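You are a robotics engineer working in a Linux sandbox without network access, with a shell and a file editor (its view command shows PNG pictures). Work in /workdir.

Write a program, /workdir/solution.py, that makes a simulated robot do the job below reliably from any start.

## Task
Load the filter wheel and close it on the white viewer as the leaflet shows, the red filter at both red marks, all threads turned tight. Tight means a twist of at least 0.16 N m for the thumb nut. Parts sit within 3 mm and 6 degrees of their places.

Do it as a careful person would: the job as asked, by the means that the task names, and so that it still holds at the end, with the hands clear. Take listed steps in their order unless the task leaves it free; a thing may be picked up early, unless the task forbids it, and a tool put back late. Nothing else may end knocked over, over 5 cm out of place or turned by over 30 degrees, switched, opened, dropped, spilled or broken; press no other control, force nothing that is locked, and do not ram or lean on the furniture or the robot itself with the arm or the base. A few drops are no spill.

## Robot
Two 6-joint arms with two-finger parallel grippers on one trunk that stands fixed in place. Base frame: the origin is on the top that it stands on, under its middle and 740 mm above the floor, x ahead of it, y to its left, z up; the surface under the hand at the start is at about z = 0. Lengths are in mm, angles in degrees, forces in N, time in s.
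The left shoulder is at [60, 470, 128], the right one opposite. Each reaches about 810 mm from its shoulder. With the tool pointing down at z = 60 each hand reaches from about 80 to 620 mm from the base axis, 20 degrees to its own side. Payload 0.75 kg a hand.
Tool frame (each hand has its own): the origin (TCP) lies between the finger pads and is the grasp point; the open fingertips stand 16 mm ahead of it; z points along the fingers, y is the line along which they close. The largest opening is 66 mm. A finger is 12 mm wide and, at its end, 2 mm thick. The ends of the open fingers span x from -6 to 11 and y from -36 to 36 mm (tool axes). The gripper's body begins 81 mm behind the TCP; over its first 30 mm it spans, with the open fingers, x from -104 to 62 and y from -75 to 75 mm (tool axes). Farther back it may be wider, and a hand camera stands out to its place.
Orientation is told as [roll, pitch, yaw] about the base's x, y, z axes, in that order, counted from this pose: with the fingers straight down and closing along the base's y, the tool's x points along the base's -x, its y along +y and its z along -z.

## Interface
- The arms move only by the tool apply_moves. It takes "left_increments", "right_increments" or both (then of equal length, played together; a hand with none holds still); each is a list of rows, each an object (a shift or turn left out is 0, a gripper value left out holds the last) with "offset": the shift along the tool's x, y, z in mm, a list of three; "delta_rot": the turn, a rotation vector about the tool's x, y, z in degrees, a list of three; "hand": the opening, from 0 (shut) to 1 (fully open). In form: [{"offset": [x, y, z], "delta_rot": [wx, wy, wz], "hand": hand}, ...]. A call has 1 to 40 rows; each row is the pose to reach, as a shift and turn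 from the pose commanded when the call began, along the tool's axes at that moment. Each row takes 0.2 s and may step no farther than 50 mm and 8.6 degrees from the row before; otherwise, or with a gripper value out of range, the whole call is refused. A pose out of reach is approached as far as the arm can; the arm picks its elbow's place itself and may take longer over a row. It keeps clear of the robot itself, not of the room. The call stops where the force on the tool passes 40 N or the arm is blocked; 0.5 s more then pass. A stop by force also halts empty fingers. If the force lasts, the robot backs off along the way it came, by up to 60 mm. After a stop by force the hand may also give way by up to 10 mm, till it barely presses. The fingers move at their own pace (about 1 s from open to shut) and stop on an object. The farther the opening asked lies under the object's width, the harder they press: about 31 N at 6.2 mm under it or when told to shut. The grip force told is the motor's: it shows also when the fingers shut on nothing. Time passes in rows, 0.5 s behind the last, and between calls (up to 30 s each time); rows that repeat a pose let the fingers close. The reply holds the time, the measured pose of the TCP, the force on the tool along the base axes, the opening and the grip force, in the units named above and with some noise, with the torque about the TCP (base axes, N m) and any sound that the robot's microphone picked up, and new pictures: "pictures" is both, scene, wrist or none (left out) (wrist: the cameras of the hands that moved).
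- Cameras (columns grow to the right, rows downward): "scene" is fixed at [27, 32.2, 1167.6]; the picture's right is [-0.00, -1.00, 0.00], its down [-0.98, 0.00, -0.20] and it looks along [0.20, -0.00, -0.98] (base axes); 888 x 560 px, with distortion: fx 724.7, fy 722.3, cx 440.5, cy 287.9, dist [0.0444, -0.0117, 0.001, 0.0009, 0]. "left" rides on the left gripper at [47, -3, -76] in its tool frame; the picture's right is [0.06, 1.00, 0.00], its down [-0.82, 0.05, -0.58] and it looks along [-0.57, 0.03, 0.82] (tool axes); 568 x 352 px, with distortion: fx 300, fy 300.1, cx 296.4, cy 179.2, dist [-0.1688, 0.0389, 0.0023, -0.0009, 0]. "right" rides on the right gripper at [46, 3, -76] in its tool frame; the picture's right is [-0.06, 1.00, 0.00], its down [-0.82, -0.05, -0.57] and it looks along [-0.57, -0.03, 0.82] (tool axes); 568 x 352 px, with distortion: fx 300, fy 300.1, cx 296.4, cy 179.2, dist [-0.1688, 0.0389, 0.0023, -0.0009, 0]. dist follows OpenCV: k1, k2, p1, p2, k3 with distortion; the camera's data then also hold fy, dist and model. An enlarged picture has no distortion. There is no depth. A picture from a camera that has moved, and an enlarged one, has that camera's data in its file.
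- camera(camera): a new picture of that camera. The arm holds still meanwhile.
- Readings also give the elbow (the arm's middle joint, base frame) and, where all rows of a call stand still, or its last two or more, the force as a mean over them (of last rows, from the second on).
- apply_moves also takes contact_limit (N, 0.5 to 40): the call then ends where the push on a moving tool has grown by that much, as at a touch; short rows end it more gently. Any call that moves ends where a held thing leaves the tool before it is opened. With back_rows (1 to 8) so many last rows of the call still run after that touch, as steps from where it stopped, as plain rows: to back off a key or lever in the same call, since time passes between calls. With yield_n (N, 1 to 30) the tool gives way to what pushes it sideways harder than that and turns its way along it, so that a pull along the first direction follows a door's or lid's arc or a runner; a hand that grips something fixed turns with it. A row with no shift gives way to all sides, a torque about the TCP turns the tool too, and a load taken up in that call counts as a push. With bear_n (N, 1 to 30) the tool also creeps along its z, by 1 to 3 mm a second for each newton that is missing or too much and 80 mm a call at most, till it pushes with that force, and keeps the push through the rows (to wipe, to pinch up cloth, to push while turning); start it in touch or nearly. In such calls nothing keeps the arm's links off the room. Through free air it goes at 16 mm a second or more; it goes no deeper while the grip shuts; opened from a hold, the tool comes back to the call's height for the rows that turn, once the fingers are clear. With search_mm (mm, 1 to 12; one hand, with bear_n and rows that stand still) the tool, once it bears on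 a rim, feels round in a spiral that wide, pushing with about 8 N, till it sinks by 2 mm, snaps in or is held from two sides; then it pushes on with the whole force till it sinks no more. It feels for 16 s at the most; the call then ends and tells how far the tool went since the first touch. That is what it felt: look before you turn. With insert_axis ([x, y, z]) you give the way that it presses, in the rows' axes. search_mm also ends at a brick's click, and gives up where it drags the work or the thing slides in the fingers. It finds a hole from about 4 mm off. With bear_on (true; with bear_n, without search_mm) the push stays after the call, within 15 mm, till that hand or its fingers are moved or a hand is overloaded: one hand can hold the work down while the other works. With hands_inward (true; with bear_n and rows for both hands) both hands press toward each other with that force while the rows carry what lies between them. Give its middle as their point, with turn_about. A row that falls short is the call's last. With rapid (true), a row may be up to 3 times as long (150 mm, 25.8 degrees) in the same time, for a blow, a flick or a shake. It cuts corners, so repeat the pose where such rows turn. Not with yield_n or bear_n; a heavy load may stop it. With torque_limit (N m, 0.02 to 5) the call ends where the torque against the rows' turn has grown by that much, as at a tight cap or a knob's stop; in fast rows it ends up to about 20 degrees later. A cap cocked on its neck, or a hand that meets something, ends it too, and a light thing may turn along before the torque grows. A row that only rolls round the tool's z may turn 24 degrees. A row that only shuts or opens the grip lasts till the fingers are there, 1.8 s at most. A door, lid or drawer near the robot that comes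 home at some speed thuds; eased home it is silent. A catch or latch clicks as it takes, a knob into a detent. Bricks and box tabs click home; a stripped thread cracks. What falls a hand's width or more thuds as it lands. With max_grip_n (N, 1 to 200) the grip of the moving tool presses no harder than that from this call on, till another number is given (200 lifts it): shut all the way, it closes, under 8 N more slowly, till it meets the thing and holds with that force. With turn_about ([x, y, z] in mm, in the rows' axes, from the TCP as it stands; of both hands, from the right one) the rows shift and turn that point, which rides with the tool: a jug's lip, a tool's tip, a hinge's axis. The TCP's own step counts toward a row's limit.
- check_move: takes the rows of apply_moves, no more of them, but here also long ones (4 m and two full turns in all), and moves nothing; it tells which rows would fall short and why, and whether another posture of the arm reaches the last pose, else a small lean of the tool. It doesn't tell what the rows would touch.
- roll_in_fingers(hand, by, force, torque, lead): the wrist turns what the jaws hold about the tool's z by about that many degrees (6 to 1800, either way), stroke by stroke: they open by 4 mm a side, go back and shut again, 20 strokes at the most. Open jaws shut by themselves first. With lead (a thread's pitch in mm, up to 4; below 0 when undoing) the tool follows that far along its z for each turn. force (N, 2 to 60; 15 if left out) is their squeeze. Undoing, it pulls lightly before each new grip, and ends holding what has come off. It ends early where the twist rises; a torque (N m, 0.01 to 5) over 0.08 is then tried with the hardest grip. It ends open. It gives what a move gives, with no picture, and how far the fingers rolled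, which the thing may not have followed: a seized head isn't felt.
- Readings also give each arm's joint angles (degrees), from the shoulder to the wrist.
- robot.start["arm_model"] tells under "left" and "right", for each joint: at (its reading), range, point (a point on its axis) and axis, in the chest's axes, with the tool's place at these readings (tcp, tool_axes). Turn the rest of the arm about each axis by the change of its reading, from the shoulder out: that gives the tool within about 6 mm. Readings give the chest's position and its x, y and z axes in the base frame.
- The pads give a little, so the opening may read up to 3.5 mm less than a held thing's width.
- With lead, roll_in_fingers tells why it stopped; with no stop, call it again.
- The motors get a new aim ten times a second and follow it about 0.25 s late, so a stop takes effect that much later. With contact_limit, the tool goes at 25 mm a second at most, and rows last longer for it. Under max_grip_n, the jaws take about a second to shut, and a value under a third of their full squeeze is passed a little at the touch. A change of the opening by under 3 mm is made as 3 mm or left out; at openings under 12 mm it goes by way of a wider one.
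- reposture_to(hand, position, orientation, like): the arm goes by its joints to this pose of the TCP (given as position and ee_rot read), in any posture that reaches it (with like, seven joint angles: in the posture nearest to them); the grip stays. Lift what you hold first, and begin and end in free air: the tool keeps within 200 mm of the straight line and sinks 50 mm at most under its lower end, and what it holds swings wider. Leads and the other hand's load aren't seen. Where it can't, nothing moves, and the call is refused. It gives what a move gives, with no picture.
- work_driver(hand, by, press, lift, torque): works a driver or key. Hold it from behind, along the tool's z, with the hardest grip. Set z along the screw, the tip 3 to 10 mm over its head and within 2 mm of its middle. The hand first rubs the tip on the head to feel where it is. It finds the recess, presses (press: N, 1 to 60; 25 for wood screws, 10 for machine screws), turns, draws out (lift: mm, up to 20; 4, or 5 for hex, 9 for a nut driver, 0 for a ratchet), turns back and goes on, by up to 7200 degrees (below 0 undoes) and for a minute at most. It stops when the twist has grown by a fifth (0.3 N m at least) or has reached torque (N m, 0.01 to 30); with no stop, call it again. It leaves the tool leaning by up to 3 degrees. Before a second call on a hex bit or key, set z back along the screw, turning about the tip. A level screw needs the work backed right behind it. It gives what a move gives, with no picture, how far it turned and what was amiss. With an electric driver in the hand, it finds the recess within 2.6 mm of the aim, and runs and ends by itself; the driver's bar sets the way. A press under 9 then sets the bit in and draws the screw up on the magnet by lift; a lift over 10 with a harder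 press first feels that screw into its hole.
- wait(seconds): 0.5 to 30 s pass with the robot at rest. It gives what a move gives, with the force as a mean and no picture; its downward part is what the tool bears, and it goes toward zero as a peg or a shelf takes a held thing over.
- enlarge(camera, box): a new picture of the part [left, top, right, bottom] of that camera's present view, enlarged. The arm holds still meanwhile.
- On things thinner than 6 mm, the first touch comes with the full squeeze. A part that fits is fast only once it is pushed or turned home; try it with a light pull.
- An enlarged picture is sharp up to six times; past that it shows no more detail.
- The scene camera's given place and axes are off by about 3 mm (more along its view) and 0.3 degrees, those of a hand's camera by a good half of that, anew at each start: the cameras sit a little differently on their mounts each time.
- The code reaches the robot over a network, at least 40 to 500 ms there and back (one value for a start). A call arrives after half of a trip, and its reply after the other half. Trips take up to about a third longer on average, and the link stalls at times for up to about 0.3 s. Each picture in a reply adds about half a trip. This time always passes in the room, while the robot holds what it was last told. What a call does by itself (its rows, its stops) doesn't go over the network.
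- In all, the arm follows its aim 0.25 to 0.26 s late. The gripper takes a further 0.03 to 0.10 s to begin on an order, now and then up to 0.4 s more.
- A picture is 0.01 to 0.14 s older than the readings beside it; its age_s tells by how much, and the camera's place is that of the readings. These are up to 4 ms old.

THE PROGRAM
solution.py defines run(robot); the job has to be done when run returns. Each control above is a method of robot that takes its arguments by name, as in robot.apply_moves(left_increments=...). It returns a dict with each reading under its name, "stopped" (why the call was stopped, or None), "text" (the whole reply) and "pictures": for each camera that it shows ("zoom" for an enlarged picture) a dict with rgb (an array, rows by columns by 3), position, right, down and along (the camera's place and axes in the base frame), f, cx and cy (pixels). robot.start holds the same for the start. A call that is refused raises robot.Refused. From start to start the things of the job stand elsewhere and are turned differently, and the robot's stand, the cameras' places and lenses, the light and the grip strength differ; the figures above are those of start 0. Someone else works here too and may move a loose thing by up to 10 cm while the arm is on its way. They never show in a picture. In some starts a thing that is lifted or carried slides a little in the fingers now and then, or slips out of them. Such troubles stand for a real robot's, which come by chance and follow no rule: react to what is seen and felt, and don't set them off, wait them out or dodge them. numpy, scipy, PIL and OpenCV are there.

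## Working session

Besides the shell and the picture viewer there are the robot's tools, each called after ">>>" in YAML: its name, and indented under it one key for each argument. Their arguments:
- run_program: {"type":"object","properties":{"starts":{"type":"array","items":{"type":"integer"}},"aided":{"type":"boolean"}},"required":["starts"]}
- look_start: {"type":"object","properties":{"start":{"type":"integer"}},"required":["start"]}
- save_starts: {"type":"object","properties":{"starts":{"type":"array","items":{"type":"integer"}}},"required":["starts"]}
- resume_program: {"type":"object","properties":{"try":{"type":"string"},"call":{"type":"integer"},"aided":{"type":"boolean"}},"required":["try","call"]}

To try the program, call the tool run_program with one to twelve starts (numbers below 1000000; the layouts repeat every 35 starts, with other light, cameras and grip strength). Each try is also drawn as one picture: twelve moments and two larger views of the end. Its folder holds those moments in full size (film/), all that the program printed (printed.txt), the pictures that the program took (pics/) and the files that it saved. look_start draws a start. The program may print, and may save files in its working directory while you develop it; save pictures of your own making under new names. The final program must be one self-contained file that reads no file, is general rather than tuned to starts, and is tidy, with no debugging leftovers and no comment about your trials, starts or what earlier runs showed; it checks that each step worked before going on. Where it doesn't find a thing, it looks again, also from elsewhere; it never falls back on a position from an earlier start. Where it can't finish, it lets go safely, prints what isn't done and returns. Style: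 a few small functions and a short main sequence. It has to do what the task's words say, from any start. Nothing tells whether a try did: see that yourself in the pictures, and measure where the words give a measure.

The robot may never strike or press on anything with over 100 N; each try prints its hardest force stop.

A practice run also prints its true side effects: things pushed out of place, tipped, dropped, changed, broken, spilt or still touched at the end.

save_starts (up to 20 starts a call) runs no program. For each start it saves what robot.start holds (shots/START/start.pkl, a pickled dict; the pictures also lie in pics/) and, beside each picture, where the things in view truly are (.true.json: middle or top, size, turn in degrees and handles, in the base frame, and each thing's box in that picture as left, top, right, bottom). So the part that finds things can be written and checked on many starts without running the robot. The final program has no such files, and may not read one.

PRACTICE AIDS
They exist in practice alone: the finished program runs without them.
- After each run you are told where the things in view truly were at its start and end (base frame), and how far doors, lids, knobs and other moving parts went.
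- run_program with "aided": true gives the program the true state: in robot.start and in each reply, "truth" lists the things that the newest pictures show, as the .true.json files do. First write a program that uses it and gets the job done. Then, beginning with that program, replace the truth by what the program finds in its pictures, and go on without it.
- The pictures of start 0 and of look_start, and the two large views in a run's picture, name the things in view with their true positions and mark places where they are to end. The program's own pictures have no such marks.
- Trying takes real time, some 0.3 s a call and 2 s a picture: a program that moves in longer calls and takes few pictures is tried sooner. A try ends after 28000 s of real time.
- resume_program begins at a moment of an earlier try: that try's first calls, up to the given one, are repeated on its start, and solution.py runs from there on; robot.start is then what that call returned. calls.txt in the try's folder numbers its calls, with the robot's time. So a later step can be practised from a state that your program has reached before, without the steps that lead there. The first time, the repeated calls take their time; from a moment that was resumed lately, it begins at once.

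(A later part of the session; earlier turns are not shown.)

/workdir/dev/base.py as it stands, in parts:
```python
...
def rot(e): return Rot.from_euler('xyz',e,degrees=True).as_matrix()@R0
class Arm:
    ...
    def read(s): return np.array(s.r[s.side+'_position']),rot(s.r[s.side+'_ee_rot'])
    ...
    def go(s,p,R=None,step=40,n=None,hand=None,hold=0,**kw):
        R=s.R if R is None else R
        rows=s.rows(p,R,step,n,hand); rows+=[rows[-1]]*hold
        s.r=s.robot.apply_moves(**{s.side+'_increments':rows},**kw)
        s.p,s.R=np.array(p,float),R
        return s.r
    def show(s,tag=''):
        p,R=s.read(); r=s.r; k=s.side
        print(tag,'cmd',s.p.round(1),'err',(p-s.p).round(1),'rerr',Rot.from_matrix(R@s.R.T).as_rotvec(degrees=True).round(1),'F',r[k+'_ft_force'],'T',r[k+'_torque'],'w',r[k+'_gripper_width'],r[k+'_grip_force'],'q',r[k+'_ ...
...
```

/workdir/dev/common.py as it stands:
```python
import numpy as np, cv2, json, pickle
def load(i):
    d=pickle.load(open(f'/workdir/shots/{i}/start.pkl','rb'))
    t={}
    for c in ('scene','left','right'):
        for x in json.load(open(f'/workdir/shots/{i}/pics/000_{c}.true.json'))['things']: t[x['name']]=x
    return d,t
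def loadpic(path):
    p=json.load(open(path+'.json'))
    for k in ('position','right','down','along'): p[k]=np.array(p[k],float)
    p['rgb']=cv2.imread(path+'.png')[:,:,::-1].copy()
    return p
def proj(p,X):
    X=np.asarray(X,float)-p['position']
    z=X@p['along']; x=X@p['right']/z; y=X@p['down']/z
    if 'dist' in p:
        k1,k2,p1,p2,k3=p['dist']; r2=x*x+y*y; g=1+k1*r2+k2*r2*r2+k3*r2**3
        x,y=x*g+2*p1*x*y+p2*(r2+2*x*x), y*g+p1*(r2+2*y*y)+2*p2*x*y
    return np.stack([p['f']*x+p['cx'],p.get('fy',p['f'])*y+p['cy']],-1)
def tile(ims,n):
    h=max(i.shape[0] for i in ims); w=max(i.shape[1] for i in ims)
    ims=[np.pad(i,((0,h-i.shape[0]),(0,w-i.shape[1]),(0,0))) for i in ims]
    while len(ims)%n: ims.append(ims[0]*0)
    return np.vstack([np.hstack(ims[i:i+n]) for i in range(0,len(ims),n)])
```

View /workdir/tmp/a29.png

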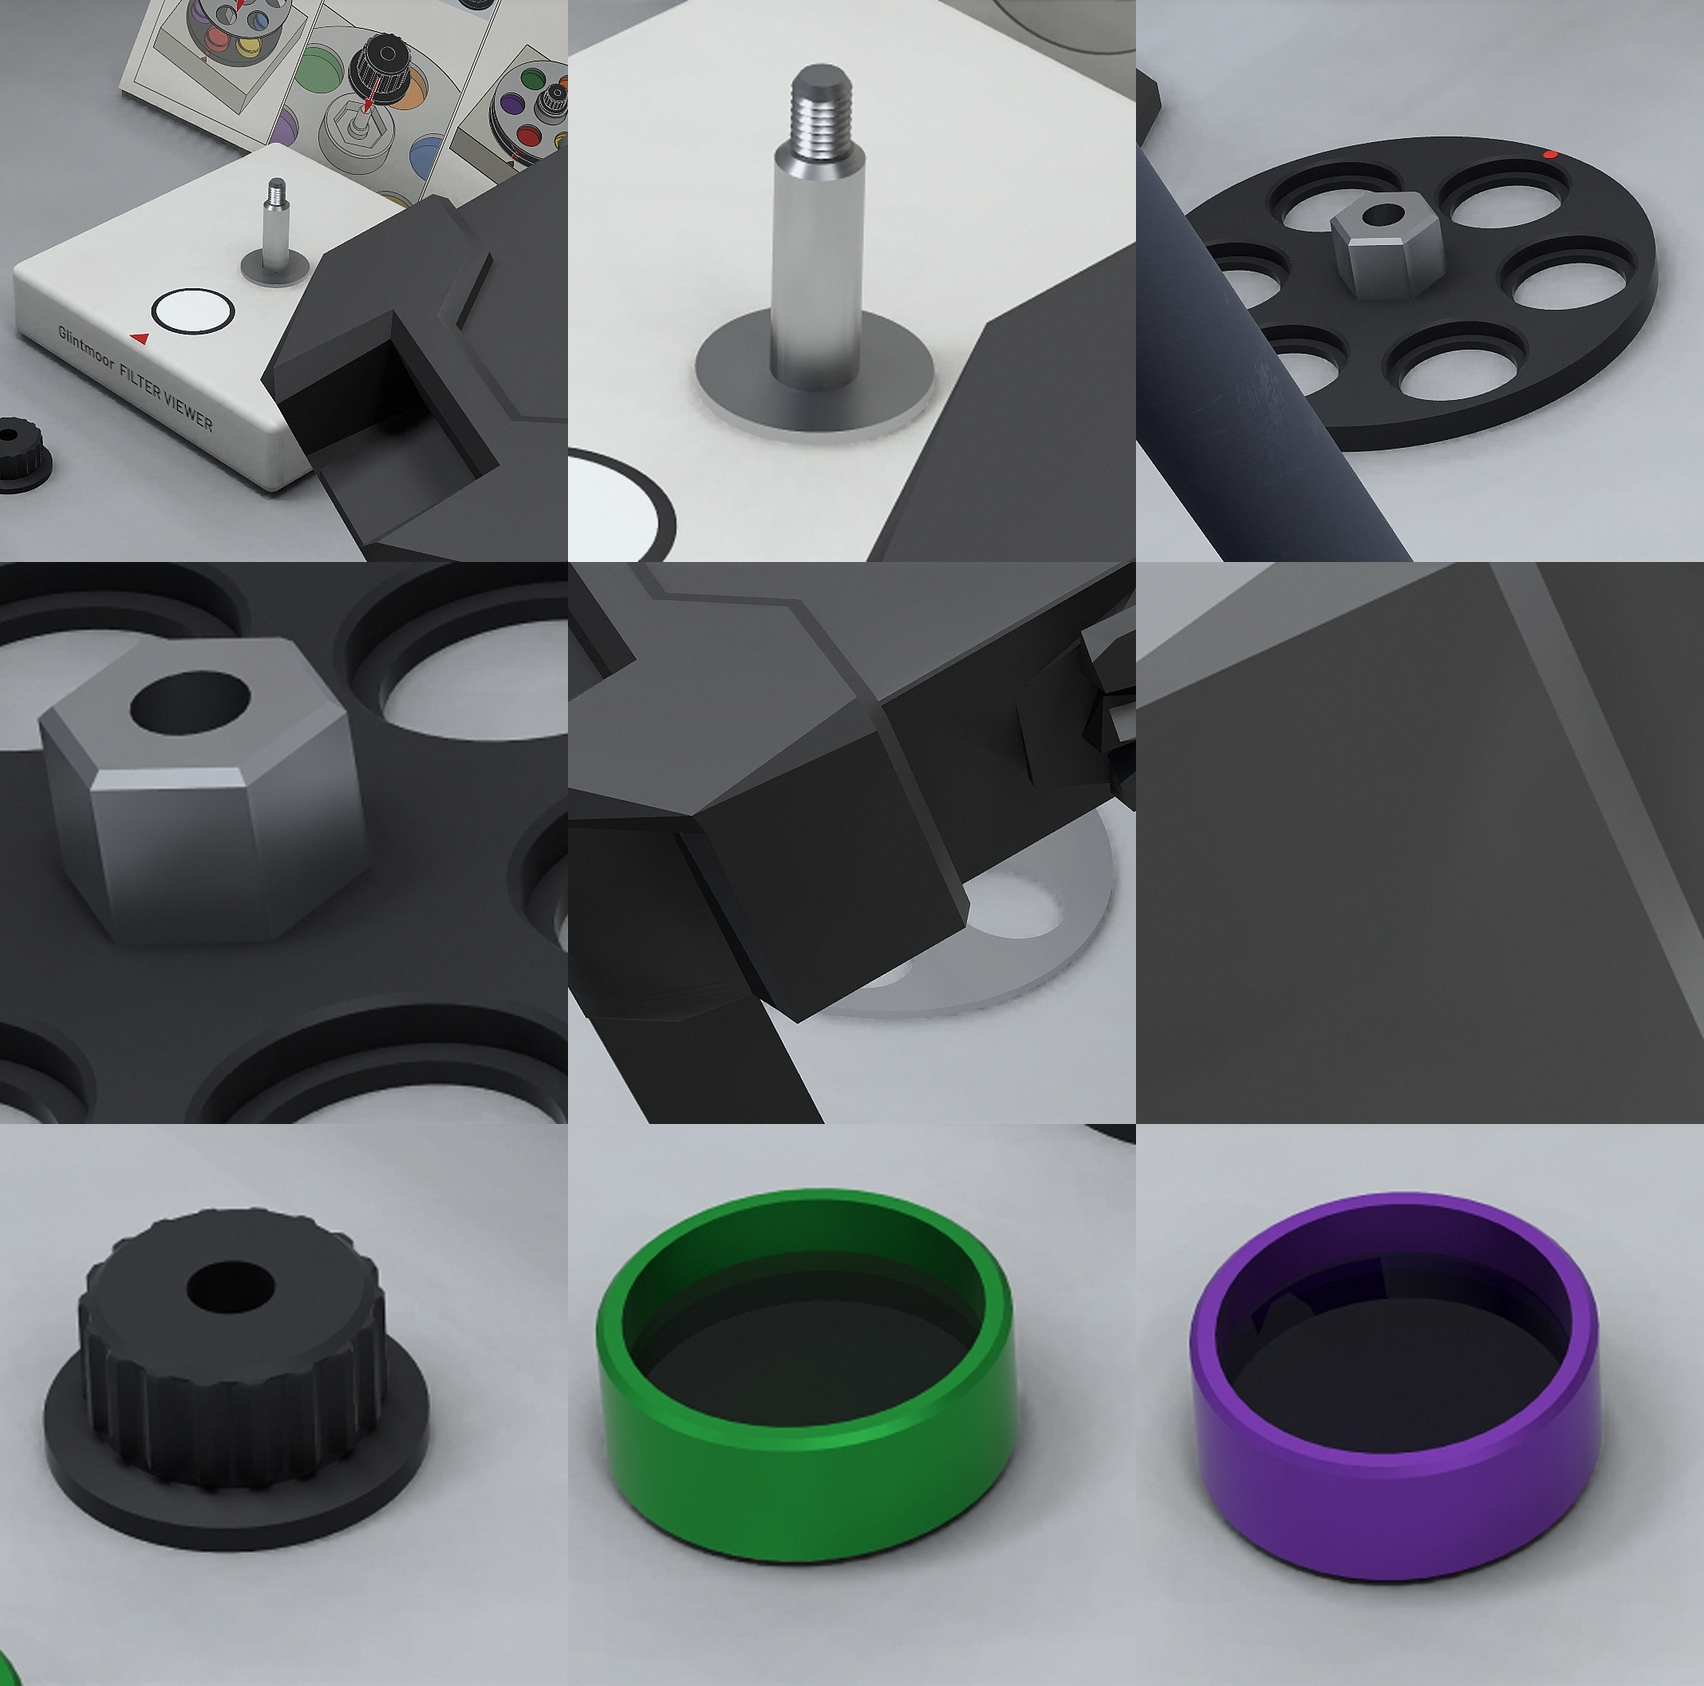

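View /workdir/tmp/a0.png

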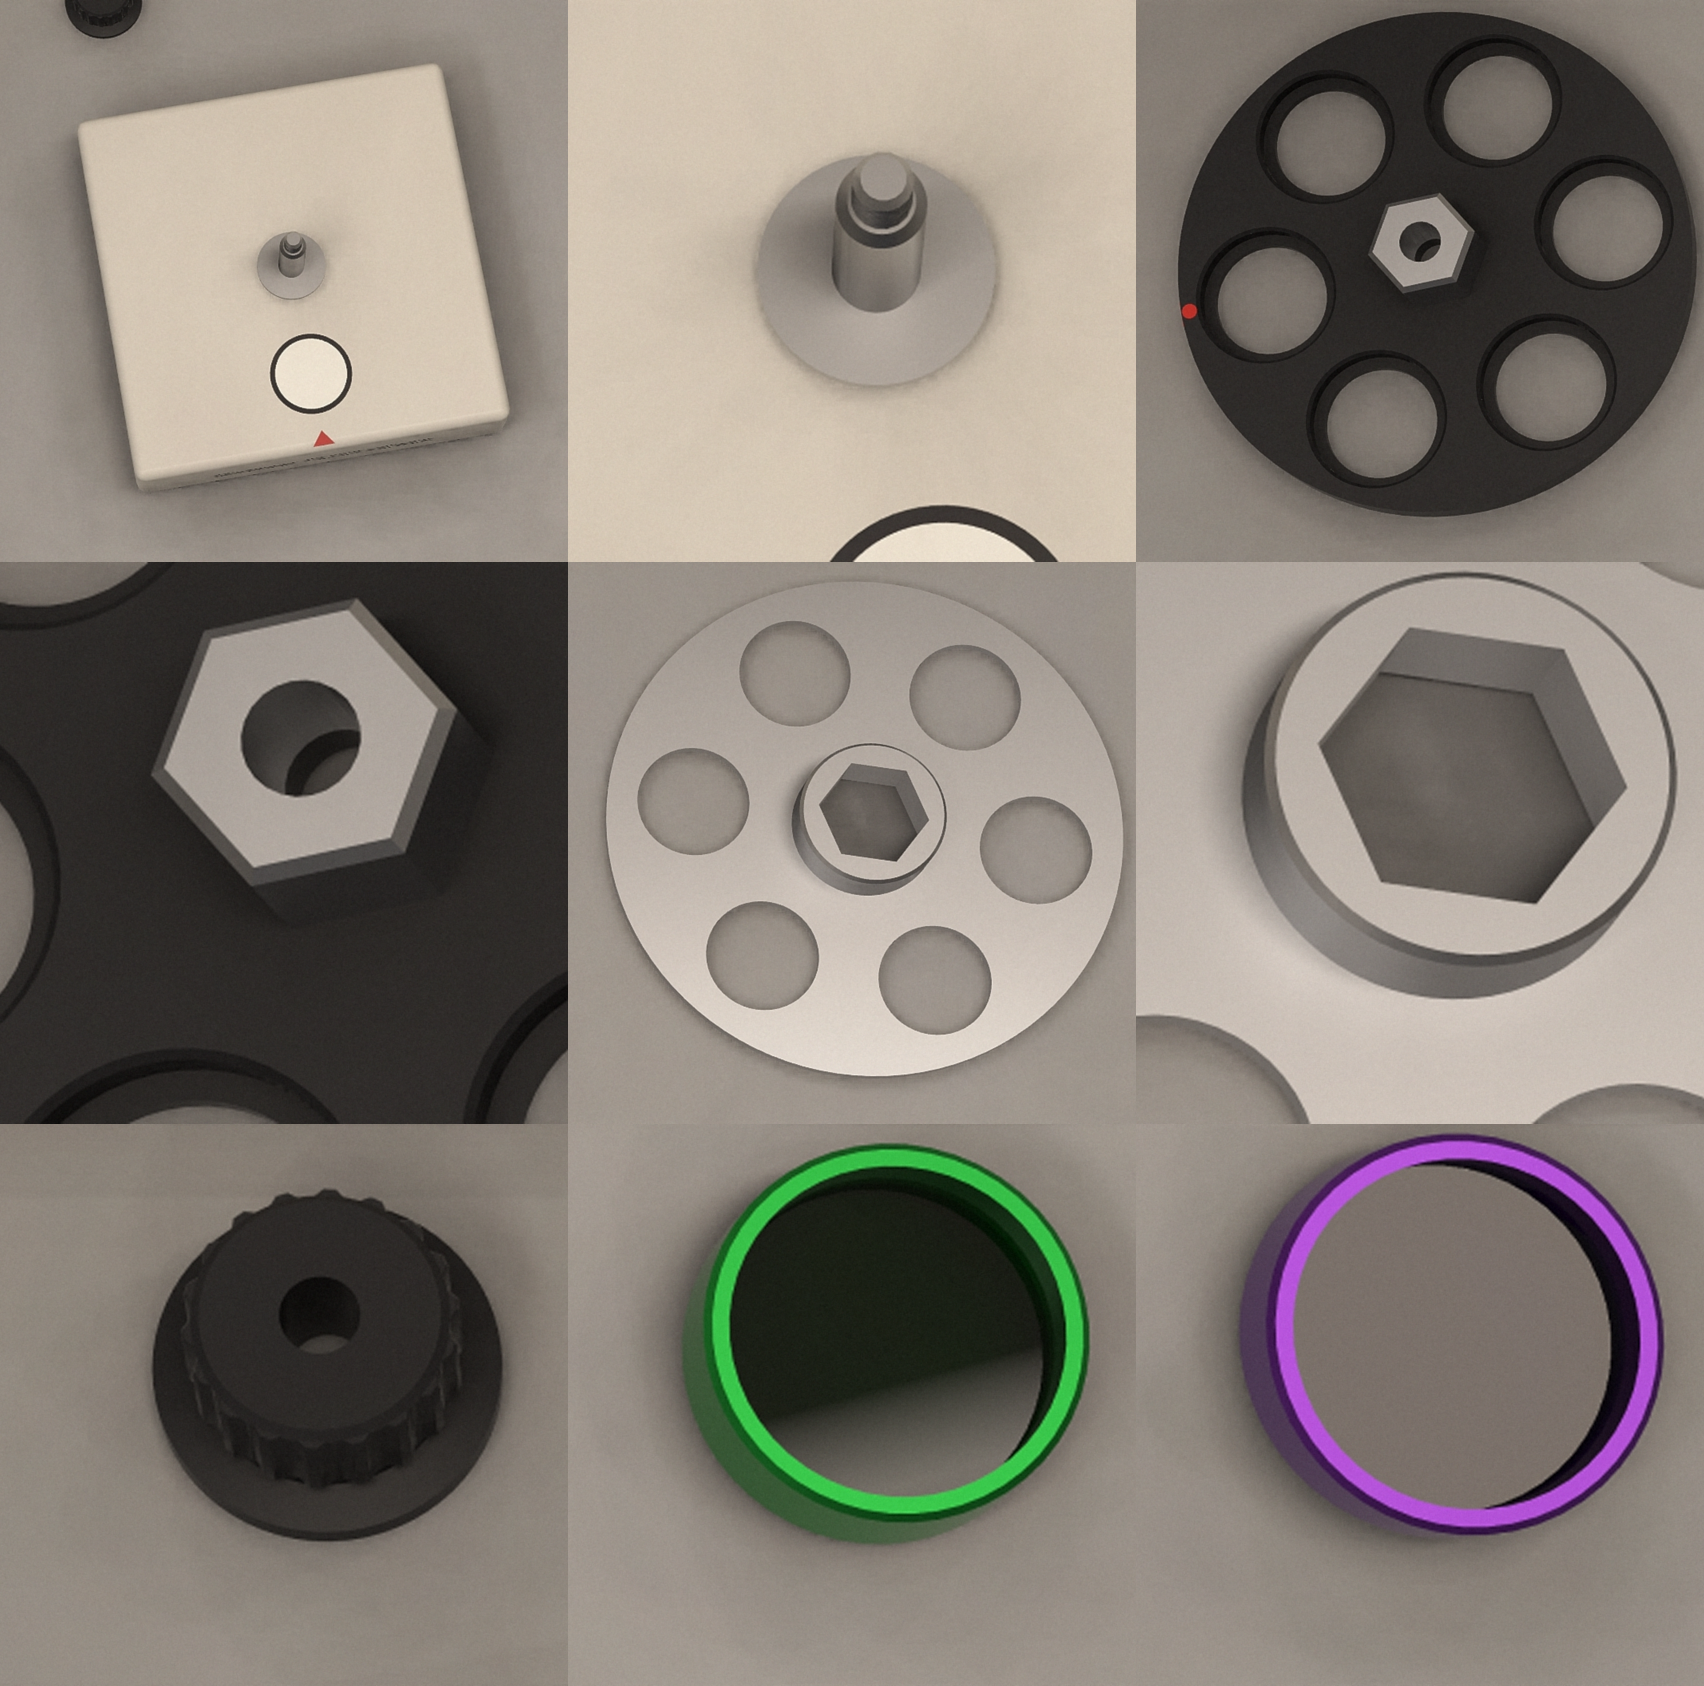

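```bash
cd /workdir; cat > dev/geom.py <<'EOF'
import sys,glob; sys.path.insert(0,'/workdir/dev')
from common import *
from scipy.optimize import least_squares
from scipy.ndimage import map_coordinates, gaussian_filter, gaussian_filter1d
def circ(r,z,cx=0,cy=0,n=72):
    a=np.arange(n)*2*np.pi/n
    return np.c_[cx+r*np.cos(a),cy+r*np.sin(a),np.full(n,z)],np.c_[-np.sin(a),np.cos(a),0*a]
def poly(P,z,n=8):
    X=[];T=[]
    for a,b in zip(P,np.roll(P,-1,0)):
        t=np.linspace(.12,.88,n)[:,None]; X.append(a+(b-a)*t); T.append(np.tile((b-a)/np.linalg.norm(b-a),(n,1)))
    X=np.vstack(X);T=np.vstack(T); return np.c_[X,np.full(len(X),z)],np.c_[T,0*T[:,0]]
def hexa(af,z): 
    a=np.arange(6)*np.pi/3; return poly(af/np.sqrt(3)*np.c_[np.cos(a),np.sin(a)],z)
def six(r,z,R): 
    c=[circ(r,z,R*np.cos(k*np.pi/3),R*np.sin(k*np.pi/3),36) for k in range(6)]
    return np.vstack([x[0] for x in c]),np.vstack([x[1] for x in c])
def face(c,cam,mode):
    X,T=c; N=np.c_[T[:,1],-T[:,0],T[:,2]]; v=cam-X; v/=np.linalg.norm(v,axis=1)[:,None]; d=(N*v).sum(1)/np.hypot(v[:,0],v[:,1])
    return {'all':d>-9,'near':d>0.2,'far':d<-0.2}[mode]
def place(X,q):
    c,s=np.cos(np.radians(q[2])),np.sin(np.radians(q[2])); return X@np.array([[c,s,0],[-s,c,0],[0,0,1]])+[q[0],q[1],0]
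def fit(model,par,free,views,ws=(8,5,3,2,2)):
    # views: (pic, pose)
    par=dict(par); poses=[np.array(v[1],float) for v in views]
    grays=[gaussian_filter(np.sqrt(v[0]['rgb'].astype(float)),(0.7,0.7,0)) for v in views]
    for w in ws:
        obs=[]
        for (p,_),q,g in zip(views,poses,grays):
            o=[]; cam=place((p['position']-[q[0],q[1],0])[None],[0,0,-q[2]])[0]
            for k,(c,mode) in enumerate(model(par)):
                m=face(c,cam,mode); u=proj(p,place(c[0],q)); t=proj(p,place(c[0]+.01*c[1],q))-u; t/=np.linalg.norm(t,axis=1)[:,None]; n=np.c_[t[:,1],-t[:,0]]
                s=np.arange(-w-2,w+2.01,.25); P=u[:,None]+s[None,:,None]*n[:,None]
                pr=np.stack([map_coordinates(g[...,ch],[P[...,1],P[...,0]],order=1,mode='nearest') for ch in range(3)],-1)
                d=np.linalg.norm(gaussian_filter1d(pr,2,axis=1,order=1),axis=2)*4
                j=(d*np.exp(-.5*(s/w)**2)).argmax(1); 
                for _ in range(6):
                    j=np.clip(j,1,len(s)-2); i=np.arange(len(j)); j=j+np.sign(d[i,j+1]-d[i,j-1]).astype(int)*(np.maximum(d[i,j+1],d[i,j-1])>d[i,j])
                j=np.clip(j,0,len(s)-1); m&=(d[i,j]>0.12)&(abs(s[j])<=w)&(u[:,0]>2)&(u[:,1]>2)&(u[:,0]<g.shape[1]-2)&(u[:,1]<g.shape[0]-2)
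                o.append((m,u+s[j][:,None]*n,n))
            obs.append(o)
        def res(x):
            pp=dict(par); pp.update(zip(free,x)); M=model(pp); r=[]
            for vi,((p,_),o) in enumerate(zip(views,obs)):
                q=x[len(free)+3*vi:][:3]
                for (c,_),(m,e,n) in zip(M,o): r.append(((proj(p,place(c[0][m],q))-e[m])*n[m]).sum(1))
            r.append(0.3*(x[:len(free)]-[par[k] for k in free])); r.append(.01*(x[len(free):]-np.concatenate(poses)))
            return np.concatenate(r)
        x=least_squares(res,np.r_[[par[k] for k in free],np.concatenate(poses)],loss='cauchy',f_scale=max(.7,w/4)).x
        par.update(zip(free,x)); poses=list(x[len(free):].reshape(-1,3))
    ims=[]
    for (p,_),q,o in zip(views,poses,obs):
        im=(255*(p['rgb']/255.)**.6).astype(np.uint8).copy()
        for (c,_),(m,e,n) in zip(model(par),o):
            for a,ok in zip(proj(p,place(c[0],q)),m):
                if ok: cv2.circle(im,(int(a[0]*16),int(a[1]*16)),14,(255,0,255),-1,cv2.LINE_AA,4)
        ims.append(im[:,160:728,::-1])
    print({k:round(float(v),2) for k,v in par.items()},np.round(poses,1).tolist(),np.median(abs(res(x))))
    return ims
def view(s,k,name,px,z,dyaw=0):
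    p=loadpic(f'/workdir/runs/005_start{s}/pics/{k:03d}_zoom'); T=json.load(open(f'/workdir/runs/005_start{s}/truth.json'))[name]
    d=p['along']+p['right']*(px[0]+160-p['cx'])/p['f']+p['down']*(px[1]-p['cy'])/p['f']; X=p['position']+d*(z-p['position'][2])/d[2]
    return p,[X[0],X[1],T['yaw']+dyaw]
def rect(s,k,name,px,z,half,res=8):
    p,q=view(s,k,name,px,z); u,v=np.meshgrid(np.arange(-half,half,1/res),np.arange(half,-half,-1/res))
    m=proj(p,place(np.c_[u.ravel(),v.ravel(),np.full(u.size,z)],q)).reshape(*u.shape,2).astype(np.float32)
    return cv2.remap(p['rgb'],m[...,0],m[...,1],cv2.INTER_CUBIC)[:,:,::-1]
if __name__=='__main__':
    def wheel(P): return [(circ(P['R'],P['h'],n=150),'far'),(circ(P['R'],0,n=150),'near'),(circ(P['R'],P['h'],n=150),'near'),(six(P['ri'],0,P['Rp']),'far'),(six(P['rp'],P['hp'],P['Rp']),'all'),(six(P['rc'],P['h'],P['Rp']),'all'),(hexa(P['at'],30),'all'),(hexa(P['af'],P['hc']),'all'),(circ(P['rb'],30),'all'),(hexa(P['af'],P['h']),'near'),(six(P['rp'],P['hl'],P['Rp']),'far'),(six(P['ri'],P['hl'],P['Rp']),'far')]
    P=dict(R=78,h=9,ri=17,Rp=52,rp=20.3,hp=8,rc=21.3,at=25.5,af=28,hc=28.7,rb=6.3,hl=3)
    V=[view(0,5,'filter wheel',(284,242),30,-90),view(0,6,'filter wheel',(301,176),30,-90),view(29,5,'filter wheel',(247,214),30,-90),view(29,6,'filter wheel',(190,141),30,-90)]
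    V=[(p,[q[0],q[1],q[2]]) for p,q in V]
    ims=fit(wheel,P,list(P),V,ws=(4,3,2,2,2))
    cv2.imwrite('/workdir/tmp/a.png',tile(ims,2))
EOF
python3 dev/geom.py
```

```text
{'R': 77.82, 'h': 8.72, 'ri': 16.98, 'Rp': 51.95, 'rp': 20.21, 'hp': 7.9, 'rc': 21.2, 'at': 25.14, 'af': 28.11, 'hc': 28.32, 'rb': 6.21, 'hl': 3.31} [[318.7, 288.3, -257.5], [318.5, 288.3, -257.6], [154.0, 291.1, 17.7], [154.0, 291.0, 17.5]] 0.3619270675956767
```

View /workdir/tmp/a.png

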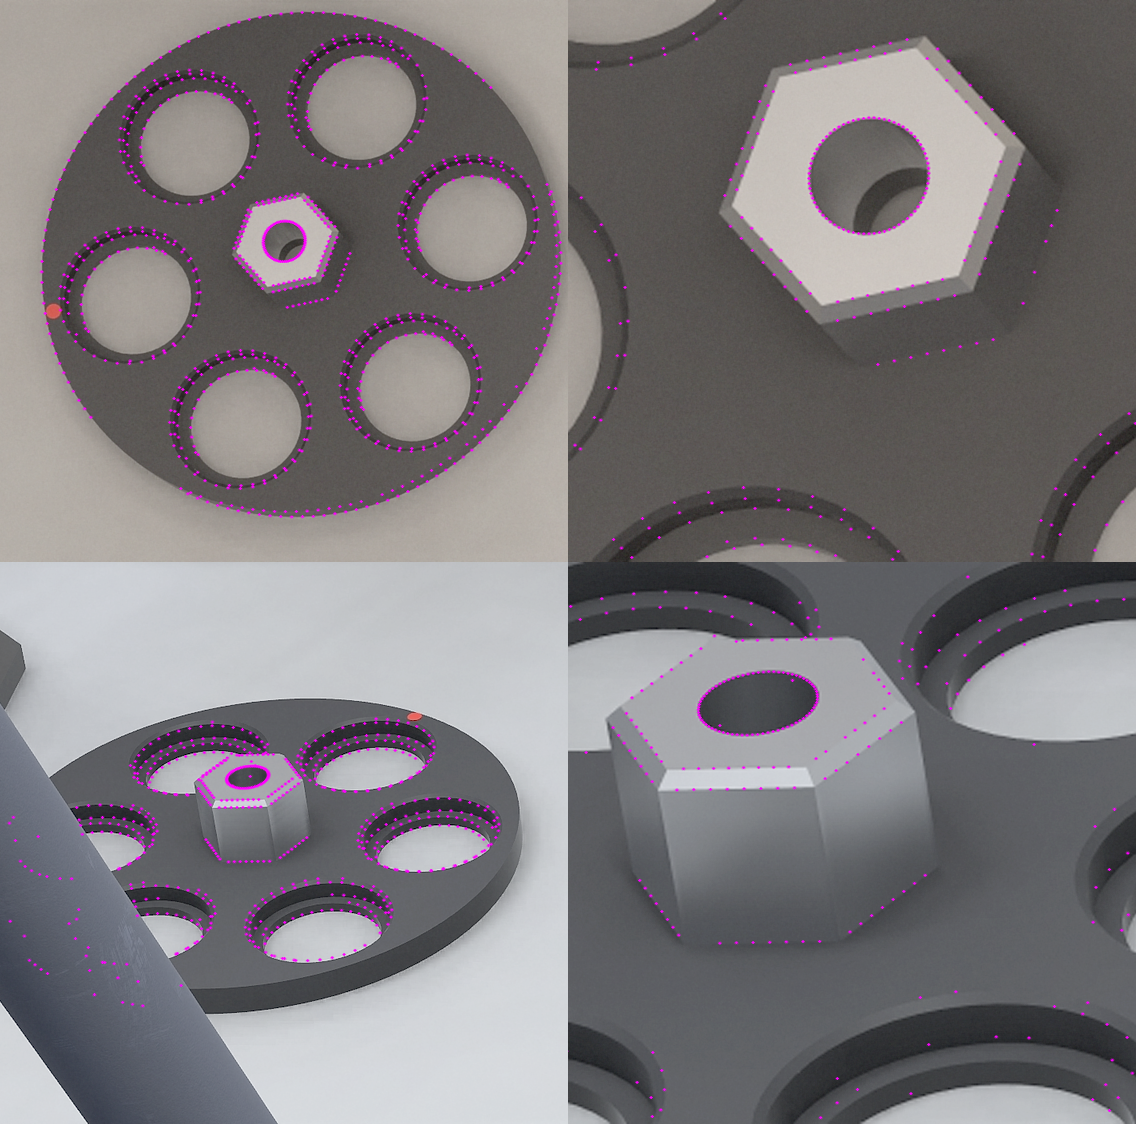

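```bash
cd /workdir; cat > dev/geom2.py <<'EOF'
from geom import *
def wheel(P): return [(circ(P['R'],P['h'],n=150),'far'),(circ(P['R'],0,n=150),'near'),(circ(P['R'],P['h'],n=150),'near'),(six(P['ri'],0,P['Rp']),'far'),(six(P['rp'],P['hp'],P['Rp']),'all'),(six(P['rc'],P['h'],P['Rp']),'all'),(hexa(P['at'],P['H']),'all'),(hexa(P['af'],P['hc']),'all'),(circ(P['rb'],P['H']),'all'),(hexa(P['af'],P['h']),'near'),(six(P['rp'],P['hl'],P['Rp']),'far'),(six(P['ri'],P['hl'],P['Rp']),'far')]
P=dict(R=78,h=10,ri=17,Rp=52,rp=20.4,hp=8.8,rc=21.6,at=25,af=28,hc=28.5,rb=6.25,hl=3.5,H=30)
V=[view(0,5,'filter wheel',(284,242),30,-90),view(0,6,'filter wheel',(301,176),30,-90),view(29,5,'filter wheel',(247,214),30,-90),view(29,6,'filter wheel',(190,141),30,-90)]
ims=fit(wheel,P,list(P),V,ws=(6,4,3,3,2,2,2))[2:]
def viewer(P):
    sq=lambda h,z: poly(np.array([[h,h],[-h,h],[-h,-h],[h,-h]]),z,20)
    return [(circ(P['rf'],P['hf']),'all'),(circ(P['rf'],P['h']),'near'),(circ(P['ro'],P['h'],P['w']),'all'),(circ(P['rw'],P['h'],P['w']),'all'),(circ(P['rt'],88),'all'),(circ(P['rs'],P['hs']),'near'),(circ(P['rs'],P['hf']),'near'),(sq(P['a'],P['ha']),'far'),(poly(np.array([[P['t0'],0],[P['t1'],-P['tw']],[P['t1'],P['tw']]]),P['h'],5),'all')]
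P=dict(rf=16,hf=42,h=40,ro=19.5,rw=17,w=52,rt=3,rs=6,hs=74,a=87,ha=39,t0=79,t1=86,tw=5)
V=[view(0,3,'filter viewer',(292,239),88,-90),view(0,4,'filter viewer',(315,177),88,-90),view(29,3,'filter viewer',(277,182),88,-90),view(29,4,'filter viewer',(254,78),88,-90)]
ims+=fit(viewer,P,list(P),V,ws=(16,12,8,6,4,3,3,2,2,2))
cv2.imwrite('/workdir/tmp/a.png',tile(ims,3))
EOF
cd dev; python3 geom2.py
```

```text
{'R': 77.85, 'h': 8.56, 'ri': 16.91, 'Rp': 51.95, 'rp': 20.2, 'hp': 7.54, 'rc': 21.23, 'at': 25.13, 'af': 28.13, 'hc': 27.92, 'rb': 6.2, 'hl': 3.03, 'H': 29.61} [[318.7, 288.4, -257.5], [318.6, 288.3, -257.5], [154.3, 291.7, 17.6], [154.2, 291.6, 17.5]] 0.29996827878681137
{'rf': 16.05, 'hf': 41.82, 'h': 41.71, 'ro': 16.65, 'rw': 16.65, 'w': 52.39, 'rt': 3.08, 'rs': 6.06, 'hs': 75.2, 'a': 86.96, 'ha': 39.29, 't0': 79.57, 't1': 86.24, 'tw': 4.93} [[334.5, 5.0, -170.4], [334.4, 4.9, -170.4], [405.2, 46.8, -180.5], [407.1, 47.0, -181.8]] 0.2975962819885739
```

View /workdir/tmp/a.png

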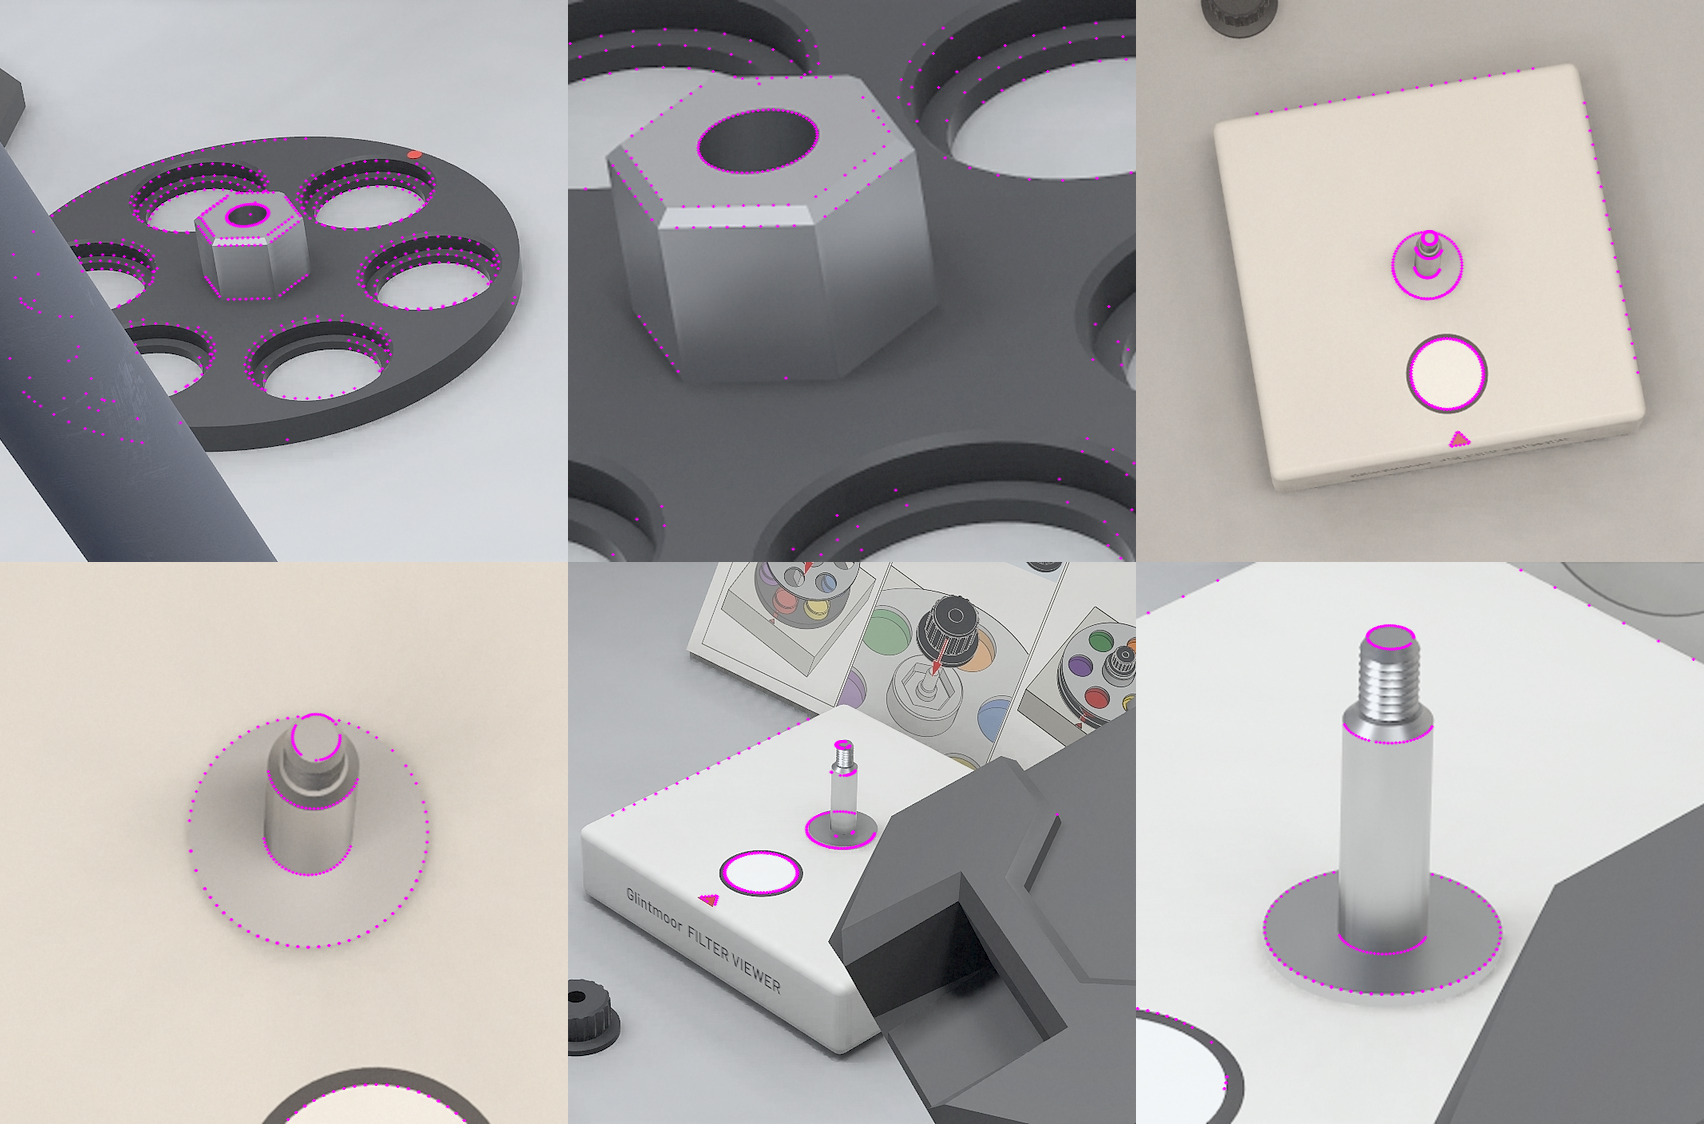

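```bash
cd /workdir; python3 - <<'EOF'
s=open('dev/geom.py').read()
s=s.replace("return X@np.array([[c,s,0],[-s,c,0],[0,0,1]])+[q[0],q[1],0]","return X@np.array([[c,s,0],[-s,c,0],[0,0,1]])+[q[0],q[1],q[3] if len(q)>3 else 0]")
s=s.replace("poses=[np.array(v[1],float) for v in views]","poses=[np.array(list(v[1])+[0]*(4-len(v[1])),float) for v in views]")
s=s.replace("q=x[len(free)+3*vi:][:3]","q=x[len(free)+4*vi:][:4]").replace("reshape(-1,3)","reshape(-1,4)")
s=s.replace("r.append(.01*(x[len(free):]-np.concatenate(poses)))","r.append(.01*(x[len(free):]-np.concatenate(poses))); Q=x[len(free):].reshape(-1,4); r.append(np.concatenate([[0]]+[10*(Q[a]-Q[b]) for a,b in same]))")
s=s.replace("ws=(8,5,3,2,2)):","ws=(8,5,3,2,2),same=()):")
open('dev/geom.py','w').write(s)
EOF
cat > dev/geom2.py <<'EOF'
from geom import *
def wheel(P): return [(circ(P['R'],P['h'],n=150),'far'),(circ(P['R'],0,n=150),'near'),(circ(P['R'],P['h'],n=150),'near'),(six(P['ri'],0,P['Rp']),'far'),(six(P['rp'],P['hp'],P['Rp']),'all'),(six(P['rc'],P['h'],P['Rp']),'all'),(hexa(P['at'],P['H']),'all'),(hexa(P['af'],P['hc']),'all'),(circ(P['rb'],P['H']),'all'),(hexa(P['af'],P['h']),'near'),(six(P['rp'],P['hl'],P['Rp']),'far'),(six(P['ri'],P['hl'],P['Rp']),'far')]
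P=dict(R=78,h=9,ri=17,Rp=52,rp=20.3,hp=8,rc=21.3,at=25,af=28,hc=28.5,rb=6.25,hl=3,H=30)
V=[view(0,5,'filter wheel',(284,242),30,-90),view(0,6,'filter wheel',(301,176),30,-90),view(29,5,'filter wheel',(247,214),30,-90),view(29,6,'filter wheel',(190,141),30,-90)]
def shift(v,d):
    p,q=v; c=np.array([q[0],q[1],0.]); u=(p['position']-c); u/=np.linalg.norm(u); c=c+u*d; return p,[c[0],c[1],q[2],c[2]]
V[2]=shift(V[2],15);V[3]=shift(V[3],15)
ims=fit(wheel,P,[k for k in P if k!='Rp'],V,ws=(6,4,3,3,2,2,2),same=[(0,1),(2,3)])[2:3]
def viewer(P):
    sq=lambda h,z: poly(np.array([[h,h],[-h,h],[-h,-h],[h,-h]]),z,20)
    return [(circ(P['rf'],P['hf']),'all'),(circ(P['ro'],P['h'],P['w']),'all'),(circ(P['rw'],P['h'],P['w']),'all'),(circ(P['rt'],88),'all'),(circ(P['rs'],P['hs']),'near'),(circ(P['rs'],P['hf']),'near'),(sq(P['a'],P['ha']),'far'),(poly(np.array([[P['t0'],0],[P['t1'],-P['tw']],[P['t1'],P['tw']]]),P['h'],5),'all')]
P=dict(rf=16,hf=42,h=40,ro=19,rw=16.7,w=52,rt=3,rs=6,hs=75,a=87,ha=39,t0=79,t1=86,tw=5)
V=[view(0,3,'filter viewer',(292,239),88,-90),view(0,4,'filter viewer',(315,177),88,-90),view(29,3,'filter viewer',(277,182),88,-90),view(29,4,'filter viewer',(254,74),88,-90)]
V[2]=shift(V[2],15);V[3]=shift(V[3],15)
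ims+=fit(viewer,P,[k for k in P if k!='w'],V,ws=(5,4,3,3,2,2,2),same=[(0,1),(2,3)])[2:3]
def cover(P): return [(circ(P['R'],P['h'],n=150),'all'),(six(P['ri'],P['h'],52),'all'),(hexa(P['af'],16),'all'),(circ(P['rt'],16),'all'),(circ(P['rb'],P['hc']),'near'),(circ(P['rb'],P['h']),'near'),(hexa(P['af'],P['hb']),'far')]
P=dict(R=78,h=2,ri=16.8,af=28.8,rt=21,rb=22,hc=15,hb=0)
V=[view(0,7,'wheel cover',(306,250),16,-90),view(0,8,'wheel cover',(336,204),16,-90)]
ims+=fit(cover,P,list(P),V,ws=(6,4,3,3,2,2,2),same=[(0,1)])[:1]
def filt(P): return [(circ(P['ri'],P['H']),'all'),(circ(P['rt'],P['H']),'all'),(circ(P['R'],P['hc']),'near'),(circ(P['R'],P['hb']),'near')]
P=dict(R=20,H=15,ri=17.4,rt=19.2,hc=14.2,hb=0.5)
V=[view(0,10,'green filter',(330,211),15),view(29,10,'green filter',(236,188),15),view(29,11,'purple filter',(257,198),15)]
ims+=fit(filt,P,['ri','rt','hc','hb'],V,ws=(6,4,3,3,2,2,2))[1:2]
def nut(P): return [(circ(P['rh'],18),'all'),(circ(P['R'],P['hf']),'all'),(circ(P['R'],0),'near'),(circ(P['rk'],P['hk']),'all'),(circ(P['rt'],18),'all')]
P=dict(R=19,rh=4.2,hf=3,rk=15,hk=17,rt=13)
V=[view(0,9,'thumb nut',(320,191),18),view(29,9,'thumb nut',(231,163),18)]
ims+=fit(nut,P,['rh','hf','rk','hk','rt'],V,ws=(8,6,4,3,3,2,2,2))
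cv2.imwrite('/workdir/tmp/a.png',cv2.resize(tile(ims,3),None,fx=.75,fy=.75,interpolation=cv2.INTER_AREA))
EOF
cd dev; python3 geom2.py
```

```text
{'R': 77.96, 'h': 8.93, 'ri': 16.97, 'Rp': 52.0, 'rp': 20.23, 'hp': 7.92, 'rc': 21.25, 'at': 25.06, 'af': 28.12, 'hc': 28.35, 'rb': 6.18, 'hl': 2.98, 'H': 29.83} [[319.3, 288.8, -257.5, -2.4], [319.1, 288.8, -257.5, -2.4], [147.0, 277.5, 17.6, 9.8], [147.0, 277.4, 17.6, 9.7]] 0.248755876874447
{'rf': 16.03, 'hf': 42.62, 'h': 40.89, 'ro': 18.95, 'rw': 16.63, 'w': 52.0, 'rt': 3.01, 'rs': 6.01, 'hs': 75.44, 'a': 87.41, 'ha': 38.6, 't0': 79.16, 't1': 86.24, 'tw': 5.22} [[335.2, 4.9, -170.3, -3.7], [335.1, 4.9, -170.2, -3.7], [396.1, 37.0, -181.7, 8.8], [396.1, 36.8, -181.8, 8.8]] 0.24668187910118483
{'R': 78.03, 'h': 3.13, 'ri': 16.93, 'af': 28.72, 'rt': 21.03, 'rb': 21.99, 'hc': 14.89, 'hb': 1.45} [[407.3, -241.9, -158.7, -0.5], [407.1, -242.0, -158.6, -0.5]] 0.2285464930927087
{'R': 20.0, 'H': 15.0, 'ri': 17.9, 'rt': 19.46, 'hc': 13.82, 'hb': 1.97} [[243.2, -186.7, -161.6, 26.4], [127.8, -29.6, 108.4, 65.9], [103.2, -108.0, -134.1, 28.0]] 0.29830350198536015
{'R': 19.0, 'rh': 4.33, 'hf': 2.96, 'rk': 14.69, 'hk': 16.96, 'rt': 13.03} [[480.7, 95.4, 164.0, -2.1], [242.5, 50.4, 170.2, 8.1]] 0.2512969100346762
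```

View /workdir/tmp/a.png

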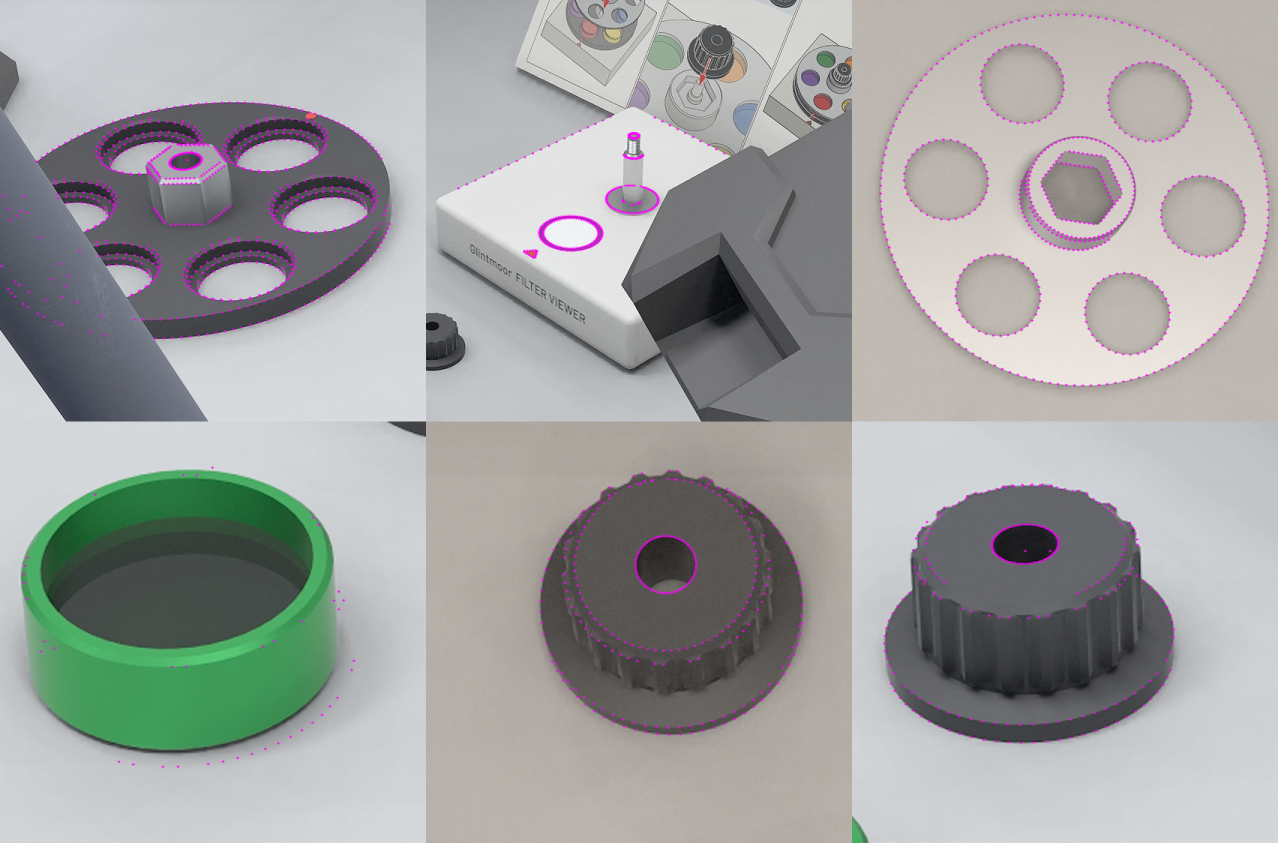

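```bash
cd /workdir; cat dev/base.py > solution.py; cat >> solution.py <<'EOF'
def run(robot):
    L,Rr=Arm(robot,'left'),Arm(robot,'right')
    T={t['name']:t for t in robot.start['truth']}
    log=[]
    def rec(tag):
        L.show(tag); log.append(dict(tag=tag,cmd=(L.p.copy(),L.R.copy()),r=L.r))
    c=np.array(T['filter wheel']['centre'],float); c[2]=0
    L.go(c+[0,0,200],rot([0,0,0]),pictures='wrist'); rec('high')
    for yaw,pitch,roll,d in [(0,0,0,(-20,0,110)),(-50,0,0,(-10,20,110)),(-100,0,0,(0,20,110)),(-150,0,0,(10,10,110)),(-40,-20,0,(0,20,110)),(-40,20,0,(0,20,110)),(50,0,0,(-10,-10,110)),(100,0,0,(0,-20,110)),(0,0,20,(-20,0,110)),(0,0,-20,(-20,0,110)),(0,0,0,(-20,0,70))]:
        L.go(c+d,rot([roll,pitch,yaw]),pictures='wrist'); rec('pose')
    for ax in range(3):
        for st in [1,1,2,2,3,3,-1,-1,-2,-2,-3,-3]:
            L.go(L.p+np.eye(3)[ax]*st,pictures='wrist'); rec('step%d %d'%(ax,st))
    L.r=robot.wait(seconds=2); L.r['pictures']=robot.camera(camera='left')['pictures']; rec('wait')
    for h in (0.75,0.6,0.45,0.0):
        L.go(L.p,hand=h,hold=3,pictures='wrist'); rec('hand')
    pickle.dump((T,robot.start,log),open('log.pkl','wb'))
EOF
```

```text
(no output)
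```

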